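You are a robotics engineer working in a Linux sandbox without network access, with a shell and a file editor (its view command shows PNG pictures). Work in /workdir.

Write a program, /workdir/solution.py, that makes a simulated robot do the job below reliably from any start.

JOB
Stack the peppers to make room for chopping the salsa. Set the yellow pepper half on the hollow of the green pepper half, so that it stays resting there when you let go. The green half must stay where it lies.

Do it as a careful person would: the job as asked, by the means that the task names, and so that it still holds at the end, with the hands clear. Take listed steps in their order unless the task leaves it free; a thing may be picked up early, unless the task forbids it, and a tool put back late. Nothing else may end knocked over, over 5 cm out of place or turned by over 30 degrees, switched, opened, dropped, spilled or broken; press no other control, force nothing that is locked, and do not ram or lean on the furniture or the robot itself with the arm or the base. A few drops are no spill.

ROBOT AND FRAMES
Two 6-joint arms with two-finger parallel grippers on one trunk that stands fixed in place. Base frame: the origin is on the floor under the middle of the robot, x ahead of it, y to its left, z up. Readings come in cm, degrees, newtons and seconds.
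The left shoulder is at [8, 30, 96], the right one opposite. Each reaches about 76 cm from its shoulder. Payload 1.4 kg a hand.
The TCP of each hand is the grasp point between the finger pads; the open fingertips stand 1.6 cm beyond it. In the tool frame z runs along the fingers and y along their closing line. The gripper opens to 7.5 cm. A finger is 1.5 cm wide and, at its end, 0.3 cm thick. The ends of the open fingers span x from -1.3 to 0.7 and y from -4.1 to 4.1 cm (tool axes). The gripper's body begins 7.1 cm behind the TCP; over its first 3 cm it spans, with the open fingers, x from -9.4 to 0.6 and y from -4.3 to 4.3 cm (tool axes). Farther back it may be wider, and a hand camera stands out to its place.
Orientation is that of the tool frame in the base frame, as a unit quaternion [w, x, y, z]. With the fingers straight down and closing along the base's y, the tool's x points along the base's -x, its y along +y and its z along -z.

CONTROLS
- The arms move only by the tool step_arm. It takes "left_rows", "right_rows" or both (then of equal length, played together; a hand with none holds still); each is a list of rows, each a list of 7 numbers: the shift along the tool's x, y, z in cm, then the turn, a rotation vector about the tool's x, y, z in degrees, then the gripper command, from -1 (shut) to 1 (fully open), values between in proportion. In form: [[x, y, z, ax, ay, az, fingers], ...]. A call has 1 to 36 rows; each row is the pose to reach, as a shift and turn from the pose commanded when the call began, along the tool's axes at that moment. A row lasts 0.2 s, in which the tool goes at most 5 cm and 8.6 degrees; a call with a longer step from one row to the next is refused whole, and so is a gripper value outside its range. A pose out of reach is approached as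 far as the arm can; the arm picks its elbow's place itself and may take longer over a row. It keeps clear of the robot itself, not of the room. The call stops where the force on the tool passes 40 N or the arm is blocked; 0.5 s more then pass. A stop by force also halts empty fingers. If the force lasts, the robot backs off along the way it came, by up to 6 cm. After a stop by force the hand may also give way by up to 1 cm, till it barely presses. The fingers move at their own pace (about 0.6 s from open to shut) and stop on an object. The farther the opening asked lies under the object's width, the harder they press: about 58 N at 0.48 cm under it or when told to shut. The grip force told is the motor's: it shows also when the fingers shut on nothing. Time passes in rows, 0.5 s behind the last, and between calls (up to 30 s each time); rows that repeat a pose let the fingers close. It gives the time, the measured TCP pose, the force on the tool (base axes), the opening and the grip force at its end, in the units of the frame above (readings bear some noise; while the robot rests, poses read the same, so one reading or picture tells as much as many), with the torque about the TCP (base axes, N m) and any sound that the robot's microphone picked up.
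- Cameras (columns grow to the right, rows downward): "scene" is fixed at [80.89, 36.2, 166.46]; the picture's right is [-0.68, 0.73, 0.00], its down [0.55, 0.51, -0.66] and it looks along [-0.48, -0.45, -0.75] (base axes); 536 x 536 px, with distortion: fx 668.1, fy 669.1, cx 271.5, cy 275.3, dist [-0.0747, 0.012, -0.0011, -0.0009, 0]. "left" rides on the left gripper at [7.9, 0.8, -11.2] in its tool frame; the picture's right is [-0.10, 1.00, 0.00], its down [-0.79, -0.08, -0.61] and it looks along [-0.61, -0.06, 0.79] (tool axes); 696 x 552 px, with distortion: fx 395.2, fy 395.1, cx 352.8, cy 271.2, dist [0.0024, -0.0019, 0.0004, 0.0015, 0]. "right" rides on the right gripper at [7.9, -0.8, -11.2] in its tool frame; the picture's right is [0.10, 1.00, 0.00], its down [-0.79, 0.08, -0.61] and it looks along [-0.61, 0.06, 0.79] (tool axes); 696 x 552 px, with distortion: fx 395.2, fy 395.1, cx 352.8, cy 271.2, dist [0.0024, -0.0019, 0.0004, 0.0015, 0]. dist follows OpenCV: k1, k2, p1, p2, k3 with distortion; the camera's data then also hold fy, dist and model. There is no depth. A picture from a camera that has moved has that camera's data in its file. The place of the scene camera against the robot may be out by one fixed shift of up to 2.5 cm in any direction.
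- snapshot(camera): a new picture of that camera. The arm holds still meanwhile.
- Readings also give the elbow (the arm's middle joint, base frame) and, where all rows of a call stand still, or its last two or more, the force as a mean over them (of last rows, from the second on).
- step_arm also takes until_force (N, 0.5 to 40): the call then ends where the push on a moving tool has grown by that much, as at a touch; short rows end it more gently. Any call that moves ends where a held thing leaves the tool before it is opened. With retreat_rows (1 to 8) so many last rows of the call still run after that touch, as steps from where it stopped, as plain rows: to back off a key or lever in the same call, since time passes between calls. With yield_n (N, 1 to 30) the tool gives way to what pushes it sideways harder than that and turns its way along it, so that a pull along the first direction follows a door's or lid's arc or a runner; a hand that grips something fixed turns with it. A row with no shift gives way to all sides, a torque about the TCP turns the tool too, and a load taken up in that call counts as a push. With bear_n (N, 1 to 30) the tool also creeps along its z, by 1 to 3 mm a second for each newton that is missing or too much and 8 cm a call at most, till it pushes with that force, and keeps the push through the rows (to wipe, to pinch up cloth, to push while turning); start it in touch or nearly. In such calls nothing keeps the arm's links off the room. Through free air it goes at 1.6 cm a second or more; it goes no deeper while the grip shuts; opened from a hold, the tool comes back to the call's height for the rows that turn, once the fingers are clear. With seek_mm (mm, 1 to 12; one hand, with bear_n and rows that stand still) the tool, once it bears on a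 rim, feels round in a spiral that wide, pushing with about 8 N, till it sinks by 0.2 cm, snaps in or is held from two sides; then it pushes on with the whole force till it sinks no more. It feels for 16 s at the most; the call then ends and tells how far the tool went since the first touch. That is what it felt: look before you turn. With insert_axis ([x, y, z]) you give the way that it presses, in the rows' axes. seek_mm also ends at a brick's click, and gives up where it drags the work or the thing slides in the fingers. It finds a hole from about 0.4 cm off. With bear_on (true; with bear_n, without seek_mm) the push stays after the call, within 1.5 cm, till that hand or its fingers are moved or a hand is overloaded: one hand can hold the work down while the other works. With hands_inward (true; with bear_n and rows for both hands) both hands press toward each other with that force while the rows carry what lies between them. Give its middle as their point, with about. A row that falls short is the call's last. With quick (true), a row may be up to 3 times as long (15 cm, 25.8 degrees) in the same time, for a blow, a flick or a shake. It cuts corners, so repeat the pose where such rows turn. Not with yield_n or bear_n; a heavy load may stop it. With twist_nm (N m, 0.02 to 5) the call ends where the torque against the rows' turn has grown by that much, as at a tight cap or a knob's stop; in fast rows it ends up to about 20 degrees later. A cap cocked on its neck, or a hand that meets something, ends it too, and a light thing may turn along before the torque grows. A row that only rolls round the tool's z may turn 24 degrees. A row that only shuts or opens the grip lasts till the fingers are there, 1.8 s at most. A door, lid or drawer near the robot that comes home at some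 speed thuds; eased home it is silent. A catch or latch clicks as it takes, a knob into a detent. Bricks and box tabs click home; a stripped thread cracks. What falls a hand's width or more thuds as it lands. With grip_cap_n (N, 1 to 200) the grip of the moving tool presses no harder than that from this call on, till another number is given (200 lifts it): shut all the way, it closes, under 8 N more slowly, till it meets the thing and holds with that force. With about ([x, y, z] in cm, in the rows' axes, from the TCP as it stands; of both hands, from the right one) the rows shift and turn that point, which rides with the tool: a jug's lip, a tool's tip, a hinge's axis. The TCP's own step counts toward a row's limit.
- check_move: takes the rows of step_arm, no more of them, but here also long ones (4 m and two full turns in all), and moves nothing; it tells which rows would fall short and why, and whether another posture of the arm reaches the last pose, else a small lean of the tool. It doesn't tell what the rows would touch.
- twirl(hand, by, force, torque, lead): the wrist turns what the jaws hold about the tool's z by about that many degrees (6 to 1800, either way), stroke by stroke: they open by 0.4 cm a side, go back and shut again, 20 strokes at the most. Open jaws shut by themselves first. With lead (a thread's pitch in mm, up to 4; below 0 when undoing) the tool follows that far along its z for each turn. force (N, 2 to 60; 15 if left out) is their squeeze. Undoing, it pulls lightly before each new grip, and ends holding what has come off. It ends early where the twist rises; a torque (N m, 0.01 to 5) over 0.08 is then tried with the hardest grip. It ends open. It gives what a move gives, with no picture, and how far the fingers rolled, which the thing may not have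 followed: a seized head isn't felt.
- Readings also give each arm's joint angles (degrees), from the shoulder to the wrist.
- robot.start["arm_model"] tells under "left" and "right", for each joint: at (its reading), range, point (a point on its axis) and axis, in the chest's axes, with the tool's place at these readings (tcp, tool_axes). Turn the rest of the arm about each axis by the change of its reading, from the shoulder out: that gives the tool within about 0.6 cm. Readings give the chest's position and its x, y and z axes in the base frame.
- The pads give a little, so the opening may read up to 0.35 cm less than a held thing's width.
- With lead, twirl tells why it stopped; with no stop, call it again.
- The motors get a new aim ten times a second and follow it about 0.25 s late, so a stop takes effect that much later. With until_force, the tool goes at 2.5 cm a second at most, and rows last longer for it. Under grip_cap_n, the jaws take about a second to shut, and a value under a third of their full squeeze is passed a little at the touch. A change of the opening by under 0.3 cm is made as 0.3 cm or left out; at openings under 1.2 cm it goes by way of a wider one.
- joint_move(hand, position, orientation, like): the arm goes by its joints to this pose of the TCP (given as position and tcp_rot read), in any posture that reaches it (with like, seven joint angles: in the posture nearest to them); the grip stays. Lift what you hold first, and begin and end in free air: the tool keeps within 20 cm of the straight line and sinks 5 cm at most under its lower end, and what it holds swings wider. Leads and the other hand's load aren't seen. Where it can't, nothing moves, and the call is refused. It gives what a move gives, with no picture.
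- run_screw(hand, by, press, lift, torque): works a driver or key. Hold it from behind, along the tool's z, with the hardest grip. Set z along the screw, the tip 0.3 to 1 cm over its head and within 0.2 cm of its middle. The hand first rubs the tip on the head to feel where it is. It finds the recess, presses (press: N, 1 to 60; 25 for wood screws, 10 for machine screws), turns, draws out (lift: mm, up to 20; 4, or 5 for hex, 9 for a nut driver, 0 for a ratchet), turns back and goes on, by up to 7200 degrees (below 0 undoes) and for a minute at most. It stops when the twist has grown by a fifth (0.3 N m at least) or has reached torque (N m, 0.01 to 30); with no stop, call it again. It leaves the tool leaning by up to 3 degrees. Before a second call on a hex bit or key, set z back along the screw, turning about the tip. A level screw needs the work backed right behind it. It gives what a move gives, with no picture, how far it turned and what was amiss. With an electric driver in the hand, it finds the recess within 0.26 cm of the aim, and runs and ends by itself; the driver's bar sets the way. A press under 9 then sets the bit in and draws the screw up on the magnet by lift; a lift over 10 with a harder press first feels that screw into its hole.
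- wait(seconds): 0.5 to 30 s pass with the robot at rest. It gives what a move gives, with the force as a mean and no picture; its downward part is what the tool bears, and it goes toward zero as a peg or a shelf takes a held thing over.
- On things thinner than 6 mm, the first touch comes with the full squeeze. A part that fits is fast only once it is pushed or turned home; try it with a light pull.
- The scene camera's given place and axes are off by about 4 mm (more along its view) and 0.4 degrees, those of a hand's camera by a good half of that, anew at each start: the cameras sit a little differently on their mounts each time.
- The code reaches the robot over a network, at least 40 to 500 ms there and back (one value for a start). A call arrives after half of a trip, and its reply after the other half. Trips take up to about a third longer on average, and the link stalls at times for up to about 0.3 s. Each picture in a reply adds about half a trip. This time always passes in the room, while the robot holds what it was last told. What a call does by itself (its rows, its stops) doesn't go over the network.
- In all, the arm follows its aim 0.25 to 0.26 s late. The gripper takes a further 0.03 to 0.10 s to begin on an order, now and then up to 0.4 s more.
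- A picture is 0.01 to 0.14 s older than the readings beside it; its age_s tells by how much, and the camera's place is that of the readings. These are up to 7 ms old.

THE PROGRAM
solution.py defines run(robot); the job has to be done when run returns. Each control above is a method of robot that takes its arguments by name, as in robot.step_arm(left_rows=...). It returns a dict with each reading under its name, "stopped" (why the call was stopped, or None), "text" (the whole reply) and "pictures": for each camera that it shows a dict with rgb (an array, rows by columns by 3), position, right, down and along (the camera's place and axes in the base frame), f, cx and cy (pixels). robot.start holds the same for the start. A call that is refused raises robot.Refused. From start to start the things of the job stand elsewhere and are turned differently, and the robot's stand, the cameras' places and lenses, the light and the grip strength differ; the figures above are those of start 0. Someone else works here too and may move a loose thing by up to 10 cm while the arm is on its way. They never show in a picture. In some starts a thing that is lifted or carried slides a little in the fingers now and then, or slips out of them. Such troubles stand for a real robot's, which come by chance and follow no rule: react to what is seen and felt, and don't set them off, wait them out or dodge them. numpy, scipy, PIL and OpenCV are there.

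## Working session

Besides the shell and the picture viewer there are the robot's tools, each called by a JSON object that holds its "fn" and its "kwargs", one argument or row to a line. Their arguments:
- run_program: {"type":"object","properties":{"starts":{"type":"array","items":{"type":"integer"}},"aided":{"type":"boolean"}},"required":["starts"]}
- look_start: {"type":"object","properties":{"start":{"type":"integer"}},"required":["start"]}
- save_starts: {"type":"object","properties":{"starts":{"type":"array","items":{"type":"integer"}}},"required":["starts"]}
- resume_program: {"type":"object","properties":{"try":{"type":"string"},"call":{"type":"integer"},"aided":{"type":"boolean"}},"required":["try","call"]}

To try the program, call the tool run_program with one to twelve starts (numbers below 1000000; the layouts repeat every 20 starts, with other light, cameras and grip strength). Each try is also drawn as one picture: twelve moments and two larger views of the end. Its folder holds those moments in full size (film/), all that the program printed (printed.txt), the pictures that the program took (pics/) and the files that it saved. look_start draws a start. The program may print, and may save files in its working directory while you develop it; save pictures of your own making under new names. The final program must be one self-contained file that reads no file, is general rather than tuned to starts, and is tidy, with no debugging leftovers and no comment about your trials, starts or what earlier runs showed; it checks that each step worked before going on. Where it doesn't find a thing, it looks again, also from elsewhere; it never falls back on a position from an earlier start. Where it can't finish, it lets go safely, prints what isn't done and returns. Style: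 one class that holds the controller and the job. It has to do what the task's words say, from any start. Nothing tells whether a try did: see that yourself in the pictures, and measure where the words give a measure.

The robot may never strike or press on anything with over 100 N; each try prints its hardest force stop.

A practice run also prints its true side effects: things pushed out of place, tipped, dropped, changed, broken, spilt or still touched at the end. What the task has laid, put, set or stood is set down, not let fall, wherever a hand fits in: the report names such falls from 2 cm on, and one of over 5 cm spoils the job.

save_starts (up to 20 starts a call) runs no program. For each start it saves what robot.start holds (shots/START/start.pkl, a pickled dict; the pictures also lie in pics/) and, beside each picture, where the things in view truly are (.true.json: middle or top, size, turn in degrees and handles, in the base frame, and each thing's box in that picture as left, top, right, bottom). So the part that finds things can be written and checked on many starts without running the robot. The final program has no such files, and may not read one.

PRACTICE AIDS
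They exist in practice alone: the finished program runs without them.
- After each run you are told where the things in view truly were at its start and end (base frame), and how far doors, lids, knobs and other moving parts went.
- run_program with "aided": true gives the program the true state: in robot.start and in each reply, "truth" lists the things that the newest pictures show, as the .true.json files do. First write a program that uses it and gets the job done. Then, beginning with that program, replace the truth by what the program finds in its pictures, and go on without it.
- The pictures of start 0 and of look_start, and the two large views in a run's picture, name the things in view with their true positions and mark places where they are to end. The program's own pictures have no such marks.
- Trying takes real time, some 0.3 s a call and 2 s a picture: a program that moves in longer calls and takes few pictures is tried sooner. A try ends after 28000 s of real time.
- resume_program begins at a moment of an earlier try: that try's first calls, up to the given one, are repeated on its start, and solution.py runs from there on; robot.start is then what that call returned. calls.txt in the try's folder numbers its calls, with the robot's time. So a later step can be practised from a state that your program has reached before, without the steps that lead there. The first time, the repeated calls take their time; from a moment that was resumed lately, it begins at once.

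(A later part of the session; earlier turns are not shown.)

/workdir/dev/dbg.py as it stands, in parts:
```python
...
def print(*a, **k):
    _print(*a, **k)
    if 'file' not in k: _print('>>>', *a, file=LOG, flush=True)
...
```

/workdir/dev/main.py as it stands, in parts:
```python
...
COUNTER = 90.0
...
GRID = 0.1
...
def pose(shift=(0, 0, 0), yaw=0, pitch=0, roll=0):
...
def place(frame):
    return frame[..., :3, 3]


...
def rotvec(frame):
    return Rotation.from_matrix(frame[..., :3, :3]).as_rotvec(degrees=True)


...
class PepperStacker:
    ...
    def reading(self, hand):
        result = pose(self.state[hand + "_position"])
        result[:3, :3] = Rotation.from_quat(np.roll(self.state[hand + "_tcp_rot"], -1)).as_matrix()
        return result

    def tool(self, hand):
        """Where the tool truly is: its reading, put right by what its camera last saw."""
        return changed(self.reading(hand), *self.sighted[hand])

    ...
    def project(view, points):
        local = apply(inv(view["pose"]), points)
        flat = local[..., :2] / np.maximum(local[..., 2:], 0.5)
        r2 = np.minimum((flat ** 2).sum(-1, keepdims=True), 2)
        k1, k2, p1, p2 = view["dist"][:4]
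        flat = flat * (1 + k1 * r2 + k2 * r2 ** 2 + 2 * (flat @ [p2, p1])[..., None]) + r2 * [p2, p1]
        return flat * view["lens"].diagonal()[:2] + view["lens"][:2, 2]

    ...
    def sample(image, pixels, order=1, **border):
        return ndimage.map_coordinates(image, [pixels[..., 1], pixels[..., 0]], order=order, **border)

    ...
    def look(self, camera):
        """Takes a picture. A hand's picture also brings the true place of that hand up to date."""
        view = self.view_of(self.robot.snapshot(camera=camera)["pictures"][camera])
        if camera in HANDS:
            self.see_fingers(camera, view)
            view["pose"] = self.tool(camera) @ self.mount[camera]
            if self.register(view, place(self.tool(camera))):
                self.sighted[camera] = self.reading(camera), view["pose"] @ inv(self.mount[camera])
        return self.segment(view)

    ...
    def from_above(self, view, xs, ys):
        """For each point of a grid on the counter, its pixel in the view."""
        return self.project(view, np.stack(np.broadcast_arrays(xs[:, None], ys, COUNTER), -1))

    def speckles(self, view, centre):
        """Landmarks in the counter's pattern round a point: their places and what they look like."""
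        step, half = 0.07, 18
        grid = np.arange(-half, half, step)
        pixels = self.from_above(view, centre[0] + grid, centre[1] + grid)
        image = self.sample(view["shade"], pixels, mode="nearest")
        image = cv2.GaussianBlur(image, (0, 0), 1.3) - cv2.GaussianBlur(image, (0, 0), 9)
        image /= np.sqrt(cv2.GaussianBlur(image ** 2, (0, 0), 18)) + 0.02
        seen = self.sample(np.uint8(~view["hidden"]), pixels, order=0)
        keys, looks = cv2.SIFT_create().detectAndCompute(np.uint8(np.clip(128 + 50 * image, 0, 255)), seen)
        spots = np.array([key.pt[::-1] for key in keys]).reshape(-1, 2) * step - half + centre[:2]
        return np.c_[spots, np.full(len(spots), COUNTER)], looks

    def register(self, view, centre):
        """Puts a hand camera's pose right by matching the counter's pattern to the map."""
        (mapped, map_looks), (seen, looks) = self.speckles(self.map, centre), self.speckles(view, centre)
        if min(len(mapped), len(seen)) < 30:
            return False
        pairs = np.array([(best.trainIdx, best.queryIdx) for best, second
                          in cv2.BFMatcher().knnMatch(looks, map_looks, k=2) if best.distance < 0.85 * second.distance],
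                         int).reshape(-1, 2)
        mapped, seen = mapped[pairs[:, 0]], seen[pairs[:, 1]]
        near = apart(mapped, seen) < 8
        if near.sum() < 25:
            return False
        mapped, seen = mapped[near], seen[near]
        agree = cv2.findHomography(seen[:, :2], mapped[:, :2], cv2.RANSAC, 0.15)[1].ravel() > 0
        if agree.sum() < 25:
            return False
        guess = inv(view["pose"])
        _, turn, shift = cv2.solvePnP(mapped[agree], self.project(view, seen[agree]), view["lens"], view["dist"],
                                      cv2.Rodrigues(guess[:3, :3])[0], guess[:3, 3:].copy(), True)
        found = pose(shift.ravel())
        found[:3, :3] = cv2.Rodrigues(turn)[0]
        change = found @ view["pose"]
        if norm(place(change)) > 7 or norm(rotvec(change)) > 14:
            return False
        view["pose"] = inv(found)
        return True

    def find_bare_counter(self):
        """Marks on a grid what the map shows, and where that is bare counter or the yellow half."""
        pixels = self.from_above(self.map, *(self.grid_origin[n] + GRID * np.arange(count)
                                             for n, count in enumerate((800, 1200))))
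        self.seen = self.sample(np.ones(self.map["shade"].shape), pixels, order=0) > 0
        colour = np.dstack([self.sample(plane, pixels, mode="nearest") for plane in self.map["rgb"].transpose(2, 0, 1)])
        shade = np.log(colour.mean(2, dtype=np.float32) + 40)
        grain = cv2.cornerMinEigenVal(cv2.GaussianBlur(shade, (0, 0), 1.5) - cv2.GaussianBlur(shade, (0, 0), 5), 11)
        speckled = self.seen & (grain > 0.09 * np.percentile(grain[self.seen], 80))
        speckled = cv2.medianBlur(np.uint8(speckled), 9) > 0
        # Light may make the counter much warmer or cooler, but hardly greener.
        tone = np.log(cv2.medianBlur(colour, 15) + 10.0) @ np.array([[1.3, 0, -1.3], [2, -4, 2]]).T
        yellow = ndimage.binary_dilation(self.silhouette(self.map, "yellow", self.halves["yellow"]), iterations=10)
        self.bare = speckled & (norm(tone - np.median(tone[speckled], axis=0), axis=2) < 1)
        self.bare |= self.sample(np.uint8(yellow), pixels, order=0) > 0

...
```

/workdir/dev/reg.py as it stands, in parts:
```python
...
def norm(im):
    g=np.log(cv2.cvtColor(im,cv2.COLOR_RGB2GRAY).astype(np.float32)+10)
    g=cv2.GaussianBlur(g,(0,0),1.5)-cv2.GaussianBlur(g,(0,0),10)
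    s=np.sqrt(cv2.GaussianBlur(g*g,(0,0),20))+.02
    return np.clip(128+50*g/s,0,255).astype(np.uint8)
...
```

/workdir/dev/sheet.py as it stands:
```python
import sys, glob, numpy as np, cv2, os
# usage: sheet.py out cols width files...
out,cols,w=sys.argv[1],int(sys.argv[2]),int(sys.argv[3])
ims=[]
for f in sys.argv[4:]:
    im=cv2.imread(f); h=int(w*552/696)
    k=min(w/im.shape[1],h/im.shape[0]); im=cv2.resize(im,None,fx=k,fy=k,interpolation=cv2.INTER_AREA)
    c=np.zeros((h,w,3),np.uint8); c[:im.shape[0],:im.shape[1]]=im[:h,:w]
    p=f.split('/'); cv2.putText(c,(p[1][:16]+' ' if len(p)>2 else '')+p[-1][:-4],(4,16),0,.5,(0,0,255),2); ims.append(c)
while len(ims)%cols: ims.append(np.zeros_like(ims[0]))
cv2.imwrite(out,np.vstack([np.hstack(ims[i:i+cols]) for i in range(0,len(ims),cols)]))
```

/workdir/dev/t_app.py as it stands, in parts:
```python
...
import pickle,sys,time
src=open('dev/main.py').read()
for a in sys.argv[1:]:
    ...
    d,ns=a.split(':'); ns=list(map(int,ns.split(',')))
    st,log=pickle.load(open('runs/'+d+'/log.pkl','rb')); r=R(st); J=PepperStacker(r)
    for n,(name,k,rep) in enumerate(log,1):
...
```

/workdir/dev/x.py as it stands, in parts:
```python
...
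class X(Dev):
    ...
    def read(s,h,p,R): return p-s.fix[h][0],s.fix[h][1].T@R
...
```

```bash
cd /workdir && cut -c1-190 runs/029_start171/log.txt | head -48; ls runs/029_start171/v*.jpg | head -8; python3 dev/sheet.py dev/s.png 3 600 $(ls runs/029_start171/v*.jpg | head -6)
```

```text
[1|4.9]   mv l 20 tool [ 19.92  53.78 101.93] lag [-0.08 -0.21 -0.08] gap 7.51 0.0 F [-0.9, -3.6, -2.9] 
[2|9.1]   mv r 17 tool [ 19.83 -53.73 102.02] lag [-0.17  0.28  0.01] gap 7.51 0.1 F [0.7, 1.6, 0.2] 
[3|9.1] search green True ['s'] mid [39.19 -4.07 91.8 ] yaw 59 tilt 0 iou [0.95] | TRUE [40.7, -2.1, 91.8] 58.0 0
[3|9.1] search yellow True ['s'] mid [36.77  7.51 91.5 ] yaw 154 tilt 0 iou [0.95] | TRUE [38.6, 9.4, 91.5] 156.0 0
[3|9.1] search green True ['s'] mid [32.23 -2.58 91.8 ] yaw 53 tilt 0 iou [0.92] | TRUE [40.7, -2.1, 91.8] 58.0 0
[3|9.1] search yellow True ['s'] mid [36.78  7.53 91.5 ] yaw 154 tilt 0 iou [0.96] | TRUE [38.6, 9.4, 91.5] 156.0 0
[3|9.1] PLAN right stack ypr [ 63.92 -25.     0.  ] slack 3.3 
[5|20.6]   mv r 31 tool [ 35.73   5.05 100.25] lag [ 0.04 -0.24  0.22] gap 7.51 0.2 F [-3.6, -5.3, -2.3] 
[6|20.6]   look right 0 fix [0. 0. 0.] [0. 0. 0.] mount [  7.41  -0.63 -10.92]
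[6|20.6] search yellow False ['r', 's'] mid [36.78  7.53 91.5 ] yaw 154 tilt 0 iou [0.17 0.96] | TRUE [38.6, 9.4, 91.5] 156.0 0
[6|20.6] search yellow False ['r'] mid [36.78  7.53 91.5 ] yaw 154 tilt 0 iou [0.17] | TRUE [38.6, 9.4, 91.5] 156.0 0
>>> A step failed: the yellow half has moved.
[7|24.1]   mv r 4 tool [ 35.73   5.07 100.26] lag [ 0.04 -0.22  0.23] gap 7.51 0.2 F [-3.6, -5.3, -2.9] 
[8|25.7]   mv r 4 tool [ 35.53   4.78 103.38] lag [-0.06 -0.32  0.4 ] gap 7.51 0.1 F [-4.3, -6.3, -4.1] 
[9|27.5]   mv r 5 tool [ 35.54   4.5  109.51] lag [1.11 1.49 0.95] gap 7.51 0.1 F [-6.0, -6.1, -8.1] 
[10|27.5]   look right 0 fix [0. 0. 0.] [0. 0. 0.] mount [  7.41  -0.63 -10.92]
[12|36.0]   mv r 31 tool [ 19.94 -53.67 101.99] lag [-0.06  0.34 -0.02] gap 7.51 0.0 F [-1.9, 4.9, -4.7] 
[13|36.0] track green False ['s'] mid [32.23 -2.58 91.8 ] yaw 53 tilt 0 iou [0] | TRUE [40.7, -2.1, 91.8] 58.0 0
[13|36.0] search green True ['s'] mid [39.17 -4.01 91.8 ] yaw 60 tilt 0 iou [0.96] | TRUE [40.7, -2.1, 91.8] 58.0 0
[13|36.0] search yellow True ['s'] mid [36.84  7.47 91.5 ] yaw 154 tilt 0 iou [0.97] | TRUE [38.6, 9.4, 91.5] 156.0 0
[13|36.0] PLAN right stack ypr [ 63.97 -25.     0.  ] slack 3.3 
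[15|46.1]   mv r 31 tool [ 35.73   5.05 100.27] lag [-0.02 -0.18  0.24] gap 7.51 0.0 F [-3.2, -4.7, -3.0] 
[16|46.1]   look right 0 fix [0. 0. 0.] [0. 0. 0.] mount [  7.41  -0.63 -10.92]
[16|46.1] search yellow False ['r', 's'] mid [36.84  7.47 91.5 ] yaw 154 tilt 0 iou [0.17 0.97] | TRUE [38.6, 9.4, 91.5] 156.0 0
[16|46.1] search yellow False ['r'] mid [36.84  7.47 91.5 ] yaw 154 tilt 0 iou [0.17] | TRUE [38.6, 9.4, 91.5] 156.0 0
>>> A step failed: the yellow half has moved.
[17|49.5]   mv r 4 tool [ 35.73   5.07 100.28] lag [-0.02 -0.16  0.25] gap 7.51 0.0 F [-4.3, -5.0, -2.9] 
[18|51.0]   mv r 4 tool [ 35.61   4.8  103.23] lag [-0.05 -0.24  0.25] gap 7.51 0.1 F [-4.7, -4.5, -4.2] 
[19|52.8]   mv r 5 tool [ 35.07   3.7  109.11] lag [0.58 0.74 0.55] gap 7.51 0.1 F [-6.2, -4.1, -6.2] 
[20|52.8]   look right 0 fix [0. 0. 0.] [0. 0. 0.] mount [  7.41  -0.63 -10.92]
[22|61.4]   mv r 31 tool [ 20.05 -53.82 101.92] lag [ 0.05  0.19 -0.09] gap 7.51 0.0 F [-0.2, -1.2, 0.9] 
[23|61.4] track green True ['s'] mid [39.18 -4.04 91.8 ] yaw 59 tilt 0 iou [0.96] | TRUE [40.7, -2.1, 91.8] 58.0 0
[23|61.4] search yellow True ['s'] mid [36.82  7.5  91.5 ] yaw 153 tilt 0 iou [0.95] | TRUE [38.6, 9.4, 91.5] 156.0 0
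[23|61.4] PLAN right stack ypr [ 63.35 -25.     0.  ] slack 3.3 
[25|70.8]   mv r 31 tool [ 35.87   5.07 100.36] lag [ 0.17 -0.2   0.33] gap 7.51 0.0 F [-4.4, -5.5, -2.7] 
[26|70.8]   look right 0 fix [0. 0. 0.] [0. 0. 0.] mount [  7.41  -0.63 -10.92]
[26|70.8] search yellow False ['r', 's'] mid [36.82  7.5  91.5 ] yaw 153 tilt 0 iou [0.17 0.95] | TRUE [38.6, 9.4, 91.5] 156.0 0
[26|70.8] search yellow False ['r'] mid [36.82  7.5  91.5 ] yaw 153 tilt 0 iou [0.17] | TRUE [38.6, 9.4, 91.5] 156.0 0
>>> A step failed: the yellow half has moved.
[27|74.0]   mv r 4 tool [ 35.87   5.09 100.37] lag [ 0.17 -0.18  0.34] gap 7.51 0.0 F [-3.8, -3.7, -3.0] 
[28|75.6]   mv r 4 tool [ 35.62   4.97 103.3 ] lag [ 0.02 -0.11  0.32] gap 7.51 0.1 F [-4.9, -5.3, -4.0] 
[29|77.4]   mv r 5 tool [ 35.62   4.51 109.36] lag [1.2  1.51 0.8 ] gap 7.51 0.1 F [-6.2, -4.9, -8.6] 
[30|77.4]   look right 0 fix [0. 0. 0.] [0. 0. 0.] mount [  7.41  -0.63 -10.92]
[32|85.8]   mv r 31 tool [ 20.08 -53.82 101.94] lag [ 0.08  0.19 -0.07] gap 7.51 0.1 F [-0.5, 2.9, -1.1] 
[33|85.8] track green True ['s'] mid [39.17 -4.04 91.8 ] yaw 59 tilt 0 iou [0.95] | TRUE [40.7, -2.1, 91.8] 58.0 0
[33|85.8] search yellow True ['s'] mid [36.81  7.5  91.5 ] yaw 154 tilt 0 iou [0.97] | TRUE [38.6, 9.4, 91.5] 156.0 0
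[33|85.8] PLAN right stack ypr [ 64.43 -25.     0.  ] slack 3.3 
[35|95.3]   mv r 31 tool [ 35.89   5.07 100.43] lag [ 0.16 -0.18  0.4 ] gap 7.51 0.1 F [1.5, 0.9, 1.6] 
runs/029_start171/v003.jpg
runs/029_start171/v006.jpg
runs/029_start171/v013.jpg
runs/029_start171/v016.jpg
runs/029_start171/v023.jpg
runs/029_start171/v026.jpg
runs/029_start171/v033.jpg
runs/029_start171/v036.jpg
```

View /workdir/dev/s.png

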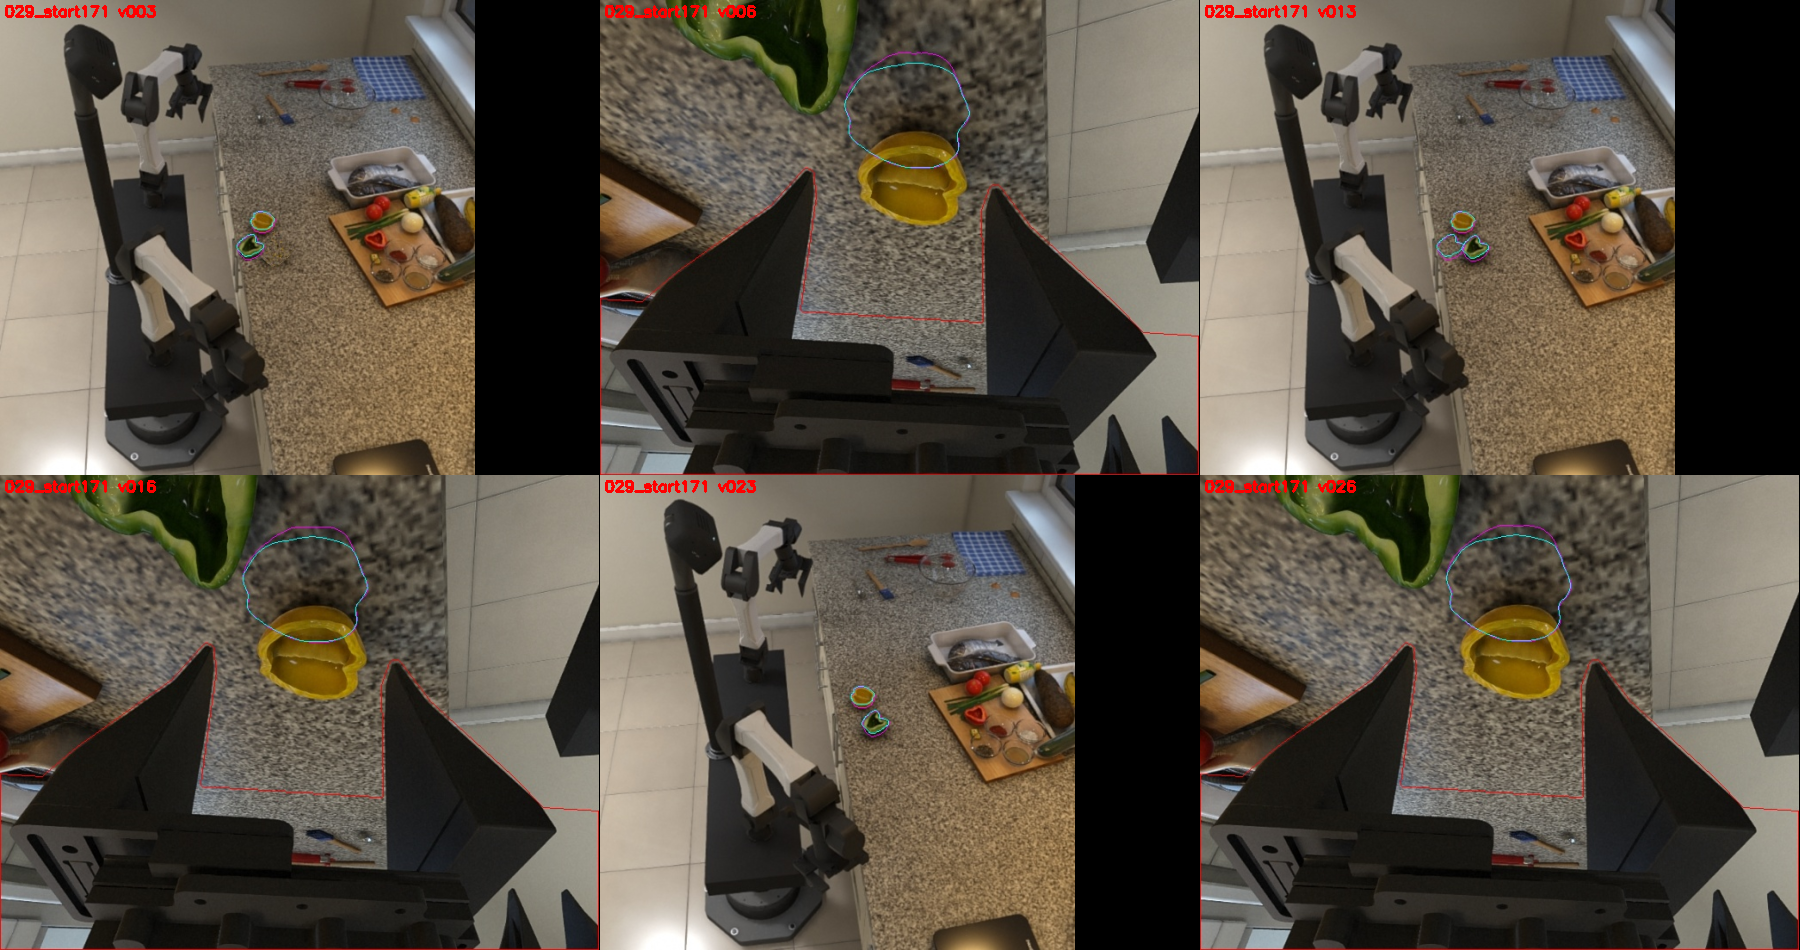

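```bash
cd /workdir && cat > dev/t_reg.py <<'E'
"""replays logs; prints the number of agreeing landmarks in each hand view"""
import pickle,sys,time,glob
from multiprocessing import Pool
src=open('dev/main.py').read()
for a in sys.argv[1:]:
    if '=>' in a: o,n=a.split('=>'); assert o in src,o; src=src.replace(o,n)
src=src.replace("        if agree.sum() < 25:","        view['agree']=int(agree.sum())\n        if agree.sum() < 25:").replace("        if near.sum() < 25:","        view['agree']=-int(near.sum())\n        if near.sum() < 25:")
exec(src); cv2.setNumThreads(1)
class R:
    def __init__(s,st): s.start=st
    def snapshot(s,camera): return s.rep
def one(d):
    st,log=pickle.load(open(d+'/log.pkl','rb')); r=R(st); J=PepperStacker(r); J.segment=lambda v:v; out=[]
    for n,(name,k,rep) in enumerate(log,1):
        if name!='snapshot': J.state.update(rep); continue
        r.rep=rep; c=k['camera']; v=J.look(c)
        if c=='scene':
            if J.map is None or norm(place(J.reading('left'))[:2]-[20,54])+norm(place(J.reading('right'))[:2]-[20,-54])<4: J.map=v
        else: out.append(v.get('agree',0))
        if len(out)>=7: break
    m=J.map; px=norm(place(m['pose'])-[48,0,90])/m['lens'][0,0]
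    return d[5:],round(px,3),out
with Pool(2) as p: res=p.map(one,[a for a in sys.argv[1:] if '=>' not in a])
for r in sorted(res,key=lambda r:np.median(r[2]))[:22]: print(*r)
print(len(res),'median',np.median([np.median(r[2]) for r in res]))
E
time python3 dev/t_reg.py runs/02[26789]_*
```

```text
029_start169 0.267 [58, 37, 24, 22, 34, 50, 150]
029_start171 0.263 [16, 26, 46, 61, 50, 56, 45]
026_start7009 0.229 [86, 43, 36, 44, 49, 86, 291]
028_start221 0.267 [68, 64, 34, 41, 53, 95, 143]
029_start162 0.199 [68, 138, 101, 71, 80, 124, 114]
029_start161 0.207 [112, 204, 145, 114, 127, 127, 240]
029_start165 0.223 [146, 196, 145, 112, 128, 142, 264]
027_start200 0.268 [141, 154, 88, 102, 194, 292, 223]
026_start6008 0.191 [180, 178, 229, 143, 185, 161, 199]
027_start223 0.186 [298, 185, 109, 227, 308, 176, 147]
022_start114 0.21 [167, 300, 201, 151, 157, 203, 268]
029_start164 0.156 [225, 380, 315, 187, 102, 156, 214]
022_start121 0.217 [173, 218, 143, 152, 217, 329, 515]
027_start243 0.187 [374, 210, 136, 311, 474, 264, 195]
026_start30003 0.186 [303, 162, 83, 223, 267, 369, 357]
028_start283 0.188 [446, 265, 296, 209, 232, 270, 472]
028_start272 0.163 [240, 216, 152, 293, 418, 360, 271]
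027_start217 0.186 [349, 279, 276, 207, 241, 370, 447]
026_start5007 0.196 [339, 264, 210, 235, 379, 280, 348]
022_start119 0.185 [464, 450, 278, 284, 196, 225, 335]
029_start174 0.21 [211, 391, 285, 198, 255, 292, 363]
022_start122 0.159 [310, 322, 252, 286, 388, 253, 236]
60 median 366.0
real	1m36.678s
user	2m45.697s
sys	0m7.489s
```

```bash
cd /workdir && cat > dev/ncc.py <<'E'
class N(PepperStacker):
    S1, S2, HALF, PATCH, STRIDE = 1.5, 6, 22, 18, 14
    PASSES = ((60, 0.35), (12, 0.15), (6, 0.1))
    def speckles(self, view, grid):
        pixels = self.from_above(view, *grid)
        image = self.sample(view["shade"], pixels, mode="nearest")
        image = cv2.GaussianBlur(image, (0, 0), self.S1) - cv2.GaussianBlur(image, (0, 0), self.S2)
        image /= np.sqrt(cv2.GaussianBlur(image ** 2, (0, 0), 12)) + 0.01
        return image, self.sample(np.uint8(~view["hidden"]), pixels, order=0)

    def register(self, view, centre):
        grid = centre[:2, None] + np.arange(-self.HALF, self.HALF, GRID)
        mapped, known = self.speckles(self.map, grid)
        mapped = mapped * known
        trial = dict(view); view['agree'] = []
        h = self.PATCH
        for reach, tolerance in self.PASSES:
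            image, seen = self.speckles(trial, grid)
            padded = np.pad(mapped, reach)
            pairs = []
            for i, j in itertools.product(range(h, len(image) - h, self.STRIDE), repeat=2):
                if seen[i - h:i + h + 1, j - h:j + h + 1].mean() > 0.9 and known[i, j]:
                    scores = cv2.matchTemplate(padded[i - h:i + h + 1 + 2 * reach, j - h:j + h + 1 + 2 * reach], image[i - h:i + h + 1, j - h:j + h + 1], cv2.TM_CCORR) / (2 * h + 1) ** 2
                    a, b = np.unravel_index(scores[1:-1, 1:-1].argmax(), (2 * reach - 1,) * 2)
                    top = scores[a:a + 3, b:b + 3]
                    sub = [(line[2] - line[0]) / (4 * line[1] - 2 * line[0] - 2 * line[2] + 1e-9) for line in (top[:, 1], top[1])]
                    pairs.append([i, j, i + a + 1 - reach + np.clip(sub[0], -1, 1), j + b + 1 - reach + np.clip(sub[1], -1, 1), top[1, 1]])
            if len(pairs) < 12: return False
            pairs = np.array(pairs)
            here, there = (np.c_[grid[:, 0] + GRID * pairs[:, k:k + 2], np.full(len(pairs), COUNTER)] for k in (0, 2))
            agree = cv2.findHomography(here[:, :2], there[:, :2], cv2.RANSAC, tolerance, maxIters=20000)[1].ravel() > 0
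            view['agree'].append(f'{agree.sum()}/{len(agree)}')
            if agree.sum() < 8: return False
            guess = inv(trial["pose"])
            _, turn, shift = cv2.solvePnP(there[agree], self.project(trial, here[agree]), view["lens"], view["dist"],
                                          cv2.Rodrigues(guess[:3, :3])[0], guess[:3, 3:].copy(), True)
            found = pose(shift.ravel())
            found[:3, :3] = cv2.Rodrigues(turn)[0]
            trial["pose"] = inv(found)
        change = found @ view["pose"]
        if norm(place(change)) > 7 or norm(rotvec(change)) > 14:
            return False
        view["pose"] = trial["pose"]
        return True
E
cat > dev/t_ncc.py <<'E'
import pickle,sys,time,glob
from multiprocessing import Pool
src=open('dev/main_v028.py').read()+open('dev/ncc.py').read()
for a in sys.argv[1:]:
    if '=>' in a: o,n=a.split('=>'); assert o in src,o; src=src.replace(o,n)
exec(src); cv2.setNumThreads(1); np.set_printoptions(precision=2,suppress=True,linewidth=200)
class R:
    def __init__(s,st): s.start=st
    def snapshot(s,camera): return s.rep
def one(d):
    st,log=pickle.load(open(d+'/log.pkl','rb')); r=R(st); Js=[PepperStacker(r),N(r)]; out=[d]
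    for J in Js: J.segment=lambda v:v
    for n,(name,k,rep) in enumerate(log,1):
        if name!='snapshot':
            for J in Js: J.state.update(rep)
            continue
        r.rep=rep; c=k['camera']; v=Js[0].look(c); t=time.time(); w=Js[1].look(c); t=time.time()-t
        if c=='scene':
            J=Js[0]
            if J.map is None or norm(place(J.reading('left'))[:2]-[20,54])+norm(place(J.reading('right'))[:2]-[20,-54])<4: Js[0].map=Js[1].map=v
        else:
            f=[(place(J.sighted[c][1])-place(J.sighted[c][0]), rotvec(J.sighted[c][1]@inv(J.sighted[c][0]))) for J in Js]
            out.append(f'  {n} {c[0]} {f[0][0]} {f[0][1]} | {f[1][0]} {f[1][1]} {" ".join(w["agree"])} {t:.1f}')
        if len(out)>8: break
    return '\n'.join(out)
with Pool(2) as p: print('\n'.join(p.map(one,[a for a in sys.argv[1:] if '=>' not in a])))
E
cp dev/main.py dev/main_v028.py; python3 dev/t_ncc.py runs/029_start171 runs/029_start169 runs/026_start7009 runs/028_start221 runs/029_start164 runs/026_start30003
```

```text
runs/029_start171
  6 r [0. 0. 0.] [0. 0. 0.] | [-0.82 -3.38 -1.07] [-6.08  0.54  1.48] 96/307 210/349 208/343 0.5
  10 r [-0.74 -3.04 -1.31] [-5.74  0.4   1.29] | [-0.88 -3.05 -1.18] [-6.05  0.24  1.36] 225/309 217/303 212/303 0.4
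  16 r [-0.81 -3.35 -1.11] [-6.01  0.47  1.44] | [-0.83 -3.38 -1.05] [-6.1   0.55  1.51] 181/298 184/299 178/299 0.4
  20 r [-0.96 -3.01 -1.21] [-6.03  0.35  1.45] | [-0.97 -3.03 -1.12] [-6.16  0.45  1.52] 215/319 216/316 208/315 0.4
  26 r [-0.82 -3.31 -1.13] [-6.09  0.4   1.27] | [-0.83 -3.39 -1.08] [-6.1   0.5   1.41] 186/302 183/298 176/299 0.4
  30 r [-0.85 -2.98 -1.23] [-5.82  0.39  1.47] | [-0.95 -2.97 -1.2 ] [-5.95  0.19  1.48] 223/309 217/304 204/304 0.4
  36 r [-0.83 -3.39 -1.08] [-6.03  0.54  1.42] | [-0.81 -3.39 -1.09] [-6.06  0.55  1.45] 179/296 184/305 178/301 0.4
  40 r [-0.91 -2.95 -1.18] [-6.1   0.43  1.41] | [-0.99 -3.03 -1.13] [-6.13  0.31  1.5 ] 228/318 218/311 211/311 0.4
runs/029_start169
  5 l [-0.   -1.23 -0.05] [-1.44  0.29  1.  ] | [-0.   -1.22 -0.06] [-1.39  0.21  1.01] 232/354 252/352 236/352 0.5
  7 l [ 0.03 -1.23 -0.13] [-1.16 -0.15  1.12] | [ 0.04 -1.24 -0.11] [-1.2   0.21  0.98] 143/294 157/291 155/291 0.5
  10 l [ 0.03 -1.23 -0.13] [-1.16 -0.15  1.12] | [ 0.03 -1.21 -0.07] [-1.39  0.06  0.85] 89/228 105/229 96/230 0.4
  12 l [ 0.03 -1.23 -0.13] [-1.16 -0.15  1.12] | [ 0.02 -1.23 -0.09] [-1.38  0.15  0.95] 96/229 110/229 101/229 0.4
  15 l [ 0.   -1.19 -0.12] [-1.45  0.09  0.88] | [ 0.   -1.23 -0.12] [-1.2   0.09  1.03] 141/314 147/313 137/313 0.4
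  18 l [ 0.04 -1.08 -0.2 ] [-0.65  0.61  1.07] | [ 0.06 -1.09 -0.22] [-0.64  0.61  1.08] 133/302 145/300 137/300 0.4
  20 l [ 0.08 -1.1  -0.32] [-0.2   0.67  1.16] | [ 0.09 -1.06 -0.32] [-0.26  0.7   1.1 ] 163/298 167/297 162/297 0.4
  27 l [ 0.05 -1.1  -0.25] [-0.29  0.61  0.99] | [ 0.05 -1.12 -0.25] [-0.28  0.61  1.01] 283/355 293/356 288/356 0.5
runs/026_start7009
  5 l [-1.46  0.22  0.08] [-1.19  0.65  0.84] | [-1.52  0.24  0.22] [-0.96  0.8   0.96] 241/347 261/365 245/365 0.5
  8 l [-1.46  0.14  0.08] [-1.08  1.07  0.76] | [-1.49  0.15  0.06] [-1.04  0.66  0.97] 129/282 148/279 140/279 0.4
  10 l [-1.49  0.19 -0.  ] [-0.96  0.45  0.72] | [-1.5   0.22  0.01] [-1.    0.72  0.91] 73/216 93/216 90/216 0.4
  12 l [-1.46  0.16 -0.01] [-1.1   0.69  0.52] | [-1.48  0.2   0.  ] [-1.08  0.66  0.76] 84/218 99/218 93/218 0.4
  15 l [-1.46  0.12  0.11] [-0.94  0.51  0.92] | [-1.47  0.14  0.13] [-0.96  0.52  0.99] 128/303 139/303 132/302 0.4
  18 l [-1.55  0.15 -0.08] [-0.46  0.91  0.91] | [-1.57  0.13 -0.03] [-0.33  1.06  0.98] 140/298 148/295 151/296 0.4
  20 l [-1.54  0.1  -0.16] [-0.08  1.21  0.88] | [-1.57  0.08 -0.16] [-0.06  1.08  0.96] 159/295 163/296 164/296 0.5
  26 l [-1.57 -0.04 -0.1 ] [0.05 1.   0.94] | [-1.58 -0.03 -0.09] [0.02 0.98 0.94] 270/343 283/342 283/342 0.5
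runs/028_start221
  6 l [-1.59 -0.49  0.04] [ 1.98 -0.06 -0.15] | [-1.56 -0.45  0.06] [ 2.03  0.03 -0.02] 236/362 224/354 221/355 0.5
  9 l [-1.55 -0.28  0.03] [1.78 0.05 0.07] | [-1.57 -0.41  0.01] [ 1.93  0.05 -0.  ] 177/304 184/305 177/305 0.4
  11 l [-1.64 -0.42 -0.01] [ 1.93 -0.19  0.16] | [-1.58 -0.39 -0.02] [ 1.9  -0.06  0.07] 132/248 134/248 130/247 0.4
  13 l [-1.55 -0.29  0.01] [1.99 0.13 0.09] | [-1.59 -0.38 -0.01] [1.95 0.06 0.04] 135/247 142/246 139/247 0.4
  16 l [-1.58 -0.43 -0.09] [1.79 0.09 0.05] | [-1.55 -0.43 -0.03] [2.07 0.14 0.01] 156/328 161/326 156/327 0.4
  20 l [-1.4  -0.36 -0.04] [ 2.28 -0.63  0.31] | [-1.42 -0.37 -0.08] [ 2.09 -0.72  0.28] 170/315 183/314 170/314 0.4
  22 l [-1.33 -0.39 -0.19] [ 2.06 -1.08  0.36] | [-1.35 -0.4  -0.19] [ 2.1  -1.1   0.43] 187/313 201/309 193/308 0.4
  27 l [-1.5  -0.67 -0.14] [ 2.24 -1.02  0.15] | [-1.49 -0.65 -0.13] [ 2.22 -0.98  0.13] 256/344 267/344 259/344 0.5
runs/029_start164
  5 l [-0.91  0.99  0.04] [ 0.4  -0.46 -0.17] | [-0.89  0.98 -0.  ] [ 0.35 -0.52 -0.16] 134/332 149/355 147/355 0.5
  7 l [-0.9   0.75  0.08] [ 0.23 -0.51 -0.46] | [-0.9   0.73  0.06] [ 0.19 -0.5  -0.44] 201/341 212/337 212/337 0.4
  9 l [-0.88  0.93  0.01] [ 0.19 -0.48 -0.26] | [-0.87  0.95  0.  ] [ 0.14 -0.46 -0.29] 187/327 210/324 199/325 0.5
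  12 l [-0.88  0.92  0.05] [ 0.17 -0.47 -0.2 ] | [-0.87  0.93  0.06] [ 0.2  -0.41 -0.18] 126/281 150/281 144/281 0.4
  15 l [-0.85  0.74  0.01] [ 0.38 -0.4  -0.36] | [-0.84  0.73 -0.  ] [ 0.36 -0.42 -0.36] 84/224 98/226 91/226 0.4
  17 l [-0.86  0.79  0.06] [ 0.3  -0.48 -0.3 ] | [-0.84  0.78  0.05] [ 0.26 -0.49 -0.32] 90/219 109/220 102/220 0.4
  21 l [-0.89  0.67 -0.03] [ 0.36 -0.4  -0.45] | [-0.89  0.7  -0.03] [ 0.32 -0.32 -0.45] 131/303 146/296 143/296 0.4
  24 l [-0.88  1.    0.01] [ 0.62 -0.48 -0.24] | [-0.88  0.99 -0.01] [ 0.59 -0.61 -0.18] 121/308 131/306 127/306 0.5
runs/026_start30003
  8 l [ 0.47 -0.85 -0.92] [ 3.04  1.01 -3.12] | [ 0.49 -0.86 -0.94] [ 3.13  1.02 -3.1 ] 181/254 198/250 196/250 0.4
  11 l [ 0.45 -0.91 -0.95] [ 3.11  1.43 -3.11] | [ 0.47 -0.92 -0.95] [ 3.1   1.5  -3.02] 88/152 100/156 96/156 0.3
  14 l [ 0.35 -1.21 -0.93] [ 3.18  1.42 -3.21] | [ 0.38 -1.18 -0.97] [ 3.12  1.37 -3.23] 61/141 77/143 72/142 0.3
  19 l [ 0.48 -0.9  -1.  ] [ 3.45  1.   -2.98] | [ 0.48 -0.89 -0.95] [ 3.34  1.13 -3.03] 98/185 114/186 114/187 0.3
  25 r [ 0.82 -1.3  -0.37] [-2.84 -0.67 -0.82] | [ 0.84 -1.32 -0.36] [-2.83 -0.62 -0.73] 207/329 235/331 236/331 0.5
  31 l [ 0.78 -0.63 -0.75] [ 3.5   0.47 -2.55] | [ 0.78 -0.65 -0.75] [ 3.52  0.48 -2.52] 273/329 271/323 269/323 0.5
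  36 r [ 0.85 -1.31 -0.48] [-2.82 -0.66 -0.71] | [ 0.84 -1.31 -0.47] [-2.82 -0.62 -0.68] 217/329 235/330 232/331 0.5
  41 l [ 0.78 -0.68 -0.7 ] [ 3.2   0.23 -2.4 ] | [ 0.8  -0.68 -0.71] [ 3.17  0.23 -2.46] 265/326 265/323 266/323 0.5
```

```bash
cd /workdir && python3 - <<'E'
s=open('dev/main.py').read()
a=s.index('    def speckles(self, view, centre):'); b=s.index('    def find_bare_counter(self):')
s=s[:a]+'''    def speckles(self, view, grid):
        """The counter's pattern on a grid, evened out; zero where the view does not show it."""
        pixels = self.from_above(view, *grid)
        image = self.sample(view["shade"], pixels, mode="nearest")
        image = cv2.GaussianBlur(image, (0, 0), 1.5) - cv2.GaussianBlur(image, (0, 0), 6)
        image /= np.sqrt(cv2.GaussianBlur(image ** 2, (0, 0), 12)) + 0.01
        return image * self.sample(np.uint8(~view["hidden"]), pixels, order=0)

    @staticmethod
    def pair_up(seen, mapped, reach):
        """The middle cells of patches of one pattern, each with the cell within reach where the other is most alike."""
        size, pairs, mapped = 37, [], np.pad(mapped, reach)
        for i, j in itertools.product(range(0, len(seen) - size, 14), repeat=2):
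            patch = seen[i:i + size, j:j + size]
            if np.count_nonzero(patch) > 0.9 * patch.size:
                around = mapped[i:i + size + 2 * reach, j:j + size + 2 * reach]
                _, score, _, (column, row) = cv2.minMaxLoc(cv2.matchTemplate(around, patch, cv2.TM_CCORR))
                if score > 0.2 * patch.size:
                    pairs.append([[i, j], [i + row - reach, j + column - reach]])
        return np.reshape(pairs, (-1, 2, 2)) + size // 2

    def register(self, view, centre):
        """Puts a hand camera's pose right by matching the counter's pattern round a point to the map."""
        grid = centre[:2, None] + np.arange(-22, 22, GRID)
        mapped, trial = self.speckles(self.map, grid), dict(view)
        for reach, tolerance, least in ((70, 0.35, 12), (12, 0.15, 25)):
            pairs = grid[:, 0] + GRID * self.pair_up(self.speckles(trial, grid), mapped, reach)
            if len(pairs) < least:
                return False
            agree = cv2.findHomography(pairs[:, 0], pairs[:, 1], cv2.RANSAC, tolerance, maxIters=20000)[1].ravel() > 0
            if agree.sum() < least:
                return False
            seen, true = np.insert(pairs[agree], 2, COUNTER, axis=2).swapaxes(0, 1).copy()
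            guess = inv(trial["pose"])
            _, turn, shift = cv2.solvePnP(true, self.project(trial, seen), view["lens"], view["dist"],
                                          cv2.Rodrigues(guess[:3, :3])[0], guess[:3, 3:].copy(), True)
            found = pose(shift.ravel())
            found[:3, :3] = cv2.Rodrigues(turn)[0]
            trial["pose"] = inv(found)
        change = found @ view["pose"]
        if norm(place(change)) > 7 or norm(rotvec(change)) > 14:
            return False
        view["pose"] = trial["pose"]
        return True

'''+s[b:]
open('dev/main.py','w').write(s)
E
cat > dev/t_reg.py <<'E'
"""replays logs; agreeing patches in each hand view, and how far the result is from SIFT's"""
import pickle,sys,time,glob
from multiprocessing import Pool
old={}; exec(open('dev/main_v028.py').read(),old)
src=open('dev/main.py').read()
for a in sys.argv[1:]:
    if '=>' in a: o,n=a.split('=>'); assert o in src,o; src=src.replace(o,n)
src=src.replace("            if agree.sum() < least:","            view.setdefault('agree',[]).append(int(agree.sum()))\n            if agree.sum() < least:")
exec(src); cv2.setNumThreads(1)
WRONG='wrong' in sys.argv
class R:
    def __init__(s,st): s.start=st
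    def snapshot(s,camera): return s.rep
def one(d):
    st,log=pickle.load(open(d+'/log.pkl','rb')); r=R(st); J=PepperStacker(r); K=old['PepperStacker'](r); J.segment=K.segment=lambda v:v; out=[]
    for n,(name,k,rep) in enumerate(log,1):
        if name!='snapshot': J.state.update(rep); K.state.update(rep); continue
        r.rep=rep; c=k['camera']; before=J.sighted.get(c); v=J.look(c); w=v if WRONG else K.look(c)
        if c=='scene':
            if WRONG: v['pose']=pose([0,17,0])@v['pose']
            if J.map is None or norm(place(J.reading('left'))[:2]-[20,54])+norm(place(J.reading('right'))[:2]-[20,-54])<4: J.map=K.map=v
        else: out.append((d[5:],n,*(v.get('agree',[])+[0,0])[:2],J.sighted[c] is not before,round(float(norm(place(J.tool(c))-place(K.tool(c)))),2)))
        if WRONG and len(out)>5: break
    return out
with Pool(2) as p: res=sum(p.map(one,[a for a in sys.argv[1:] if a.startswith('runs')]),[])
print(len(res),'views, registered',sum(r[4] for r in res))
for key in ((lambda r:-r[2],lambda r:-r[3]) if WRONG else (lambda r:r[2],lambda r:r[3],lambda r:-r[5])): print(*sorted(res,key=key)[:8],'',sep='\n')
E
python3 dev/t_reg.py wrong runs/02[78]_*; time python3 dev/t_reg.py runs/02[256789]_*
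```

```text
144 views, registered 1
('028_start272', 8, 25, 18, False, 0.0)
('028_start272', 11, 20, 21, False, 0.0)
('027_start200', 8, 17, 16, False, 0.0)
('028_start258', 8, 17, 17, False, 0.0)
('027_start200', 12, 15, 17, False, 0.0)
('027_start219', 11, 15, 17, False, 0.0)
('028_start258', 14, 15, 20, False, 0.0)
('028_start263', 27, 15, 20, False, 0.0)

('028_start222', 17, 13, 30, True, 6.88)
('027_start232', 27, 13, 25, False, 0.0)
('027_start214', 6, 12, 24, False, 0.0)
('028_start221', 16, 12, 24, False, 0.0)
('028_start323', 26, 12, 24, False, 0.0)
('027_start219', 22, 14, 23, False, 0.0)
('028_start221', 6, 12, 23, False, 0.0)
('028_start224', 5, 12, 23, False, 0.0)

900 views, registered 899
('026_start30003', 47, 16, 9, False, 0.02)
('026_start40000', 16, 42, 148, True, 0.09)
('028_start252', 16, 46, 52, True, 0.01)
('025_start151', 16, 51, 55, True, 0.07)
('028_start272', 16, 51, 55, True, 0.03)
('026_start40000', 21, 54, 268, True, 0.03)
('026_start10012', 18, 55, 65, True, 0.06)
('027_start232', 18, 60, 66, True, 0.03)

('026_start30003', 47, 16, 9, False, 0.02)
('028_start252', 16, 46, 52, True, 0.01)
('025_start151', 16, 51, 55, True, 0.07)
('028_start272', 16, 51, 55, True, 0.03)
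('025_start151', 18, 62, 64, True, 0.03)
('026_start10012', 18, 55, 65, True, 0.06)
('025_start151', 41, 65, 66, True, 0.02)
('027_start232', 18, 60, 66, True, 0.03)

('029_start171', 6, 122, 205, True, 3.65)
('025_start124', 31, 158, 164, True, 0.32)
('025_start124', 37, 134, 151, True, 0.21)
('029_start171', 90, 225, 210, True, 0.21)
('025_start124', 21, 124, 128, True, 0.2)
('029_start171', 10, 226, 215, True, 0.2)
('029_start171', 60, 225, 214, True, 0.2)
('029_start171', 70, 224, 212, True, 0.2)

real	5m41.592s
user	10m29.470s
sys	0m11.754s
```

```bash
cd /workdir && sed -i 's/((70, 0.35, 12), (12, 0.15, 25))/((70, 0.35, 12), (12, 0.15, 35))/' dev/main.py && grep -E "^\[(1[0-9]|2[0-1])\|" runs/026_start40000/log.txt | grep -v " mv" | cut -c1-150; cat > dev/t_cap.py <<'E'
"""capture range of the registration"""
import pickle,sys,time,glob
from multiprocessing import Pool
src=open('dev/main.py').read()
for a in sys.argv[1:]:
    if '=>' in a: o,n=a.split('=>'); assert o in src,o; src=src.replace(o,n)
src=src.replace("            if agree.sum() < least:","            view.setdefault('agree',[]).append(int(agree.sum()))\n            if agree.sum() < least:")
exec(src); cv2.setNumThreads(1)
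class R:
    def __init__(s,st): s.start=st
    def snapshot(s,camera): return s.rep
def one(d):
    st,log=pickle.load(open(d+'/log.pkl','rb')); r=R(st); J=PepperStacker(r); J.segment=lambda v:v; out=[]; rng=np.random.default_rng(1)
    for n,(name,k,rep) in enumerate(log,1):
        if name!='snapshot': J.state.update(rep); continue
        r.rep=rep; c=k['camera']; v=J.look(c)
        if c=='scene': J.map=v; continue
        T=J.tool(c)
        for deg in (4,7,10):
            for _ in range(6):
                u=lambda:(lambda x:x/norm(x))(rng.normal(size=3))
                P=T.copy(); P[:3,:3]=Rotation.from_rotvec(u()*deg,degrees=True).as_matrix()@T[:3,:3]; P[:3,3]+=u()*[3.5,3.5,1.5]
                w=dict(v,pose=P@J.mount[c],agree=[]); ok=J.register(w,place(P))
                out.append((deg,ok,norm(place(w['pose']@inv(J.mount[c]))-place(T)),d[5:],w['agree']))
        return out
with Pool(2) as p: res=sum(p.map(one,[a for a in sys.argv[1:] if a.startswith('runs')]),[])
for deg in (4,7,10):
    r=[x for x in res if x[0]==deg]; print(deg,np.mean([x[1] for x in r]).round(2),'worst accepted',np.round(sorted(x[2] for x in r if x[1])[-4:],2),[x[3:] for x in r if not x[1]][:8])
E
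R="runs/029_start171 runs/029_start169 runs/026_start7009 runs/028_start221 runs/029_start162 runs/026_start40000 runs/027_start200 runs/028_start252 runs/027_start223 runs/028_start222"; python3 dev/t_cap.py $R; python3 dev/t_cap.py $R '(70, 0.35, 12), (12, 0.15, 35)=>(80, 0.4, 10), (30, 0.25, 15), (10, 0.15, 35)'
```

```text
[12|28.4]   look right 999 fix [ 0.46 -2.34 -1.14] [-2.29  4.2  -2.81] mount [  8.12  -0.54 -11.26]
[12|28.4] track yellow True ['r'] mid [50.7  10.86 91.5 ] yaw -174 tilt 0 iou [0.95]
[14|31.6]   look right 999 fix [ 0.45 -2.3  -1.17] [-2.31  4.21 -2.9 ] mount [  8.12  -0.54 -11.26]
[14|31.6] track yellow True ['r'] mid [51.17 10.93 91.48] yaw -173 tilt 2 iou [0.95]
[16|34.3]   look right 999 fix [-0.42 -2.92 -3.44] [-4.51  6.87 -2.79] mount [  8.12  -0.54 -11.26]
[16|34.3] track yellow True ['r'] mid [50.33 10.34 93.42] yaw -172 tilt 3 iou [0.95]
[21|40.1]   look right 999 fix [ 0.26 -2.14 -1.2 ] [-2.54  4.24 -2.52] mount [  8.12  -0.54 -11.26]
[21|40.1] track yellow True ['r'] mid [49.53  9.65 97.43] yaw -168 tilt 3 iou [0.96]
4 1.0 worst accepted [0.04 0.05 0.05 0.09] []
7 1.0 worst accepted [0.04 0.05 0.05 0.08] []
10 0.95 worst accepted [0.05 0.05 0.05 0.09] [('029_start162', [12, 24]), ('026_start40000', [11]), ('027_start200', [15, 31])]
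4 1.0 worst accepted [0.04 0.05 0.05 0.05] []
7 1.0 worst accepted [0.04 0.04 0.04 0.06] []
10 0.97 worst accepted [0.04 0.05 0.05 0.06] [('029_start162', [13, 15, 13]), ('026_start40000', [13, 17, 22])]
```

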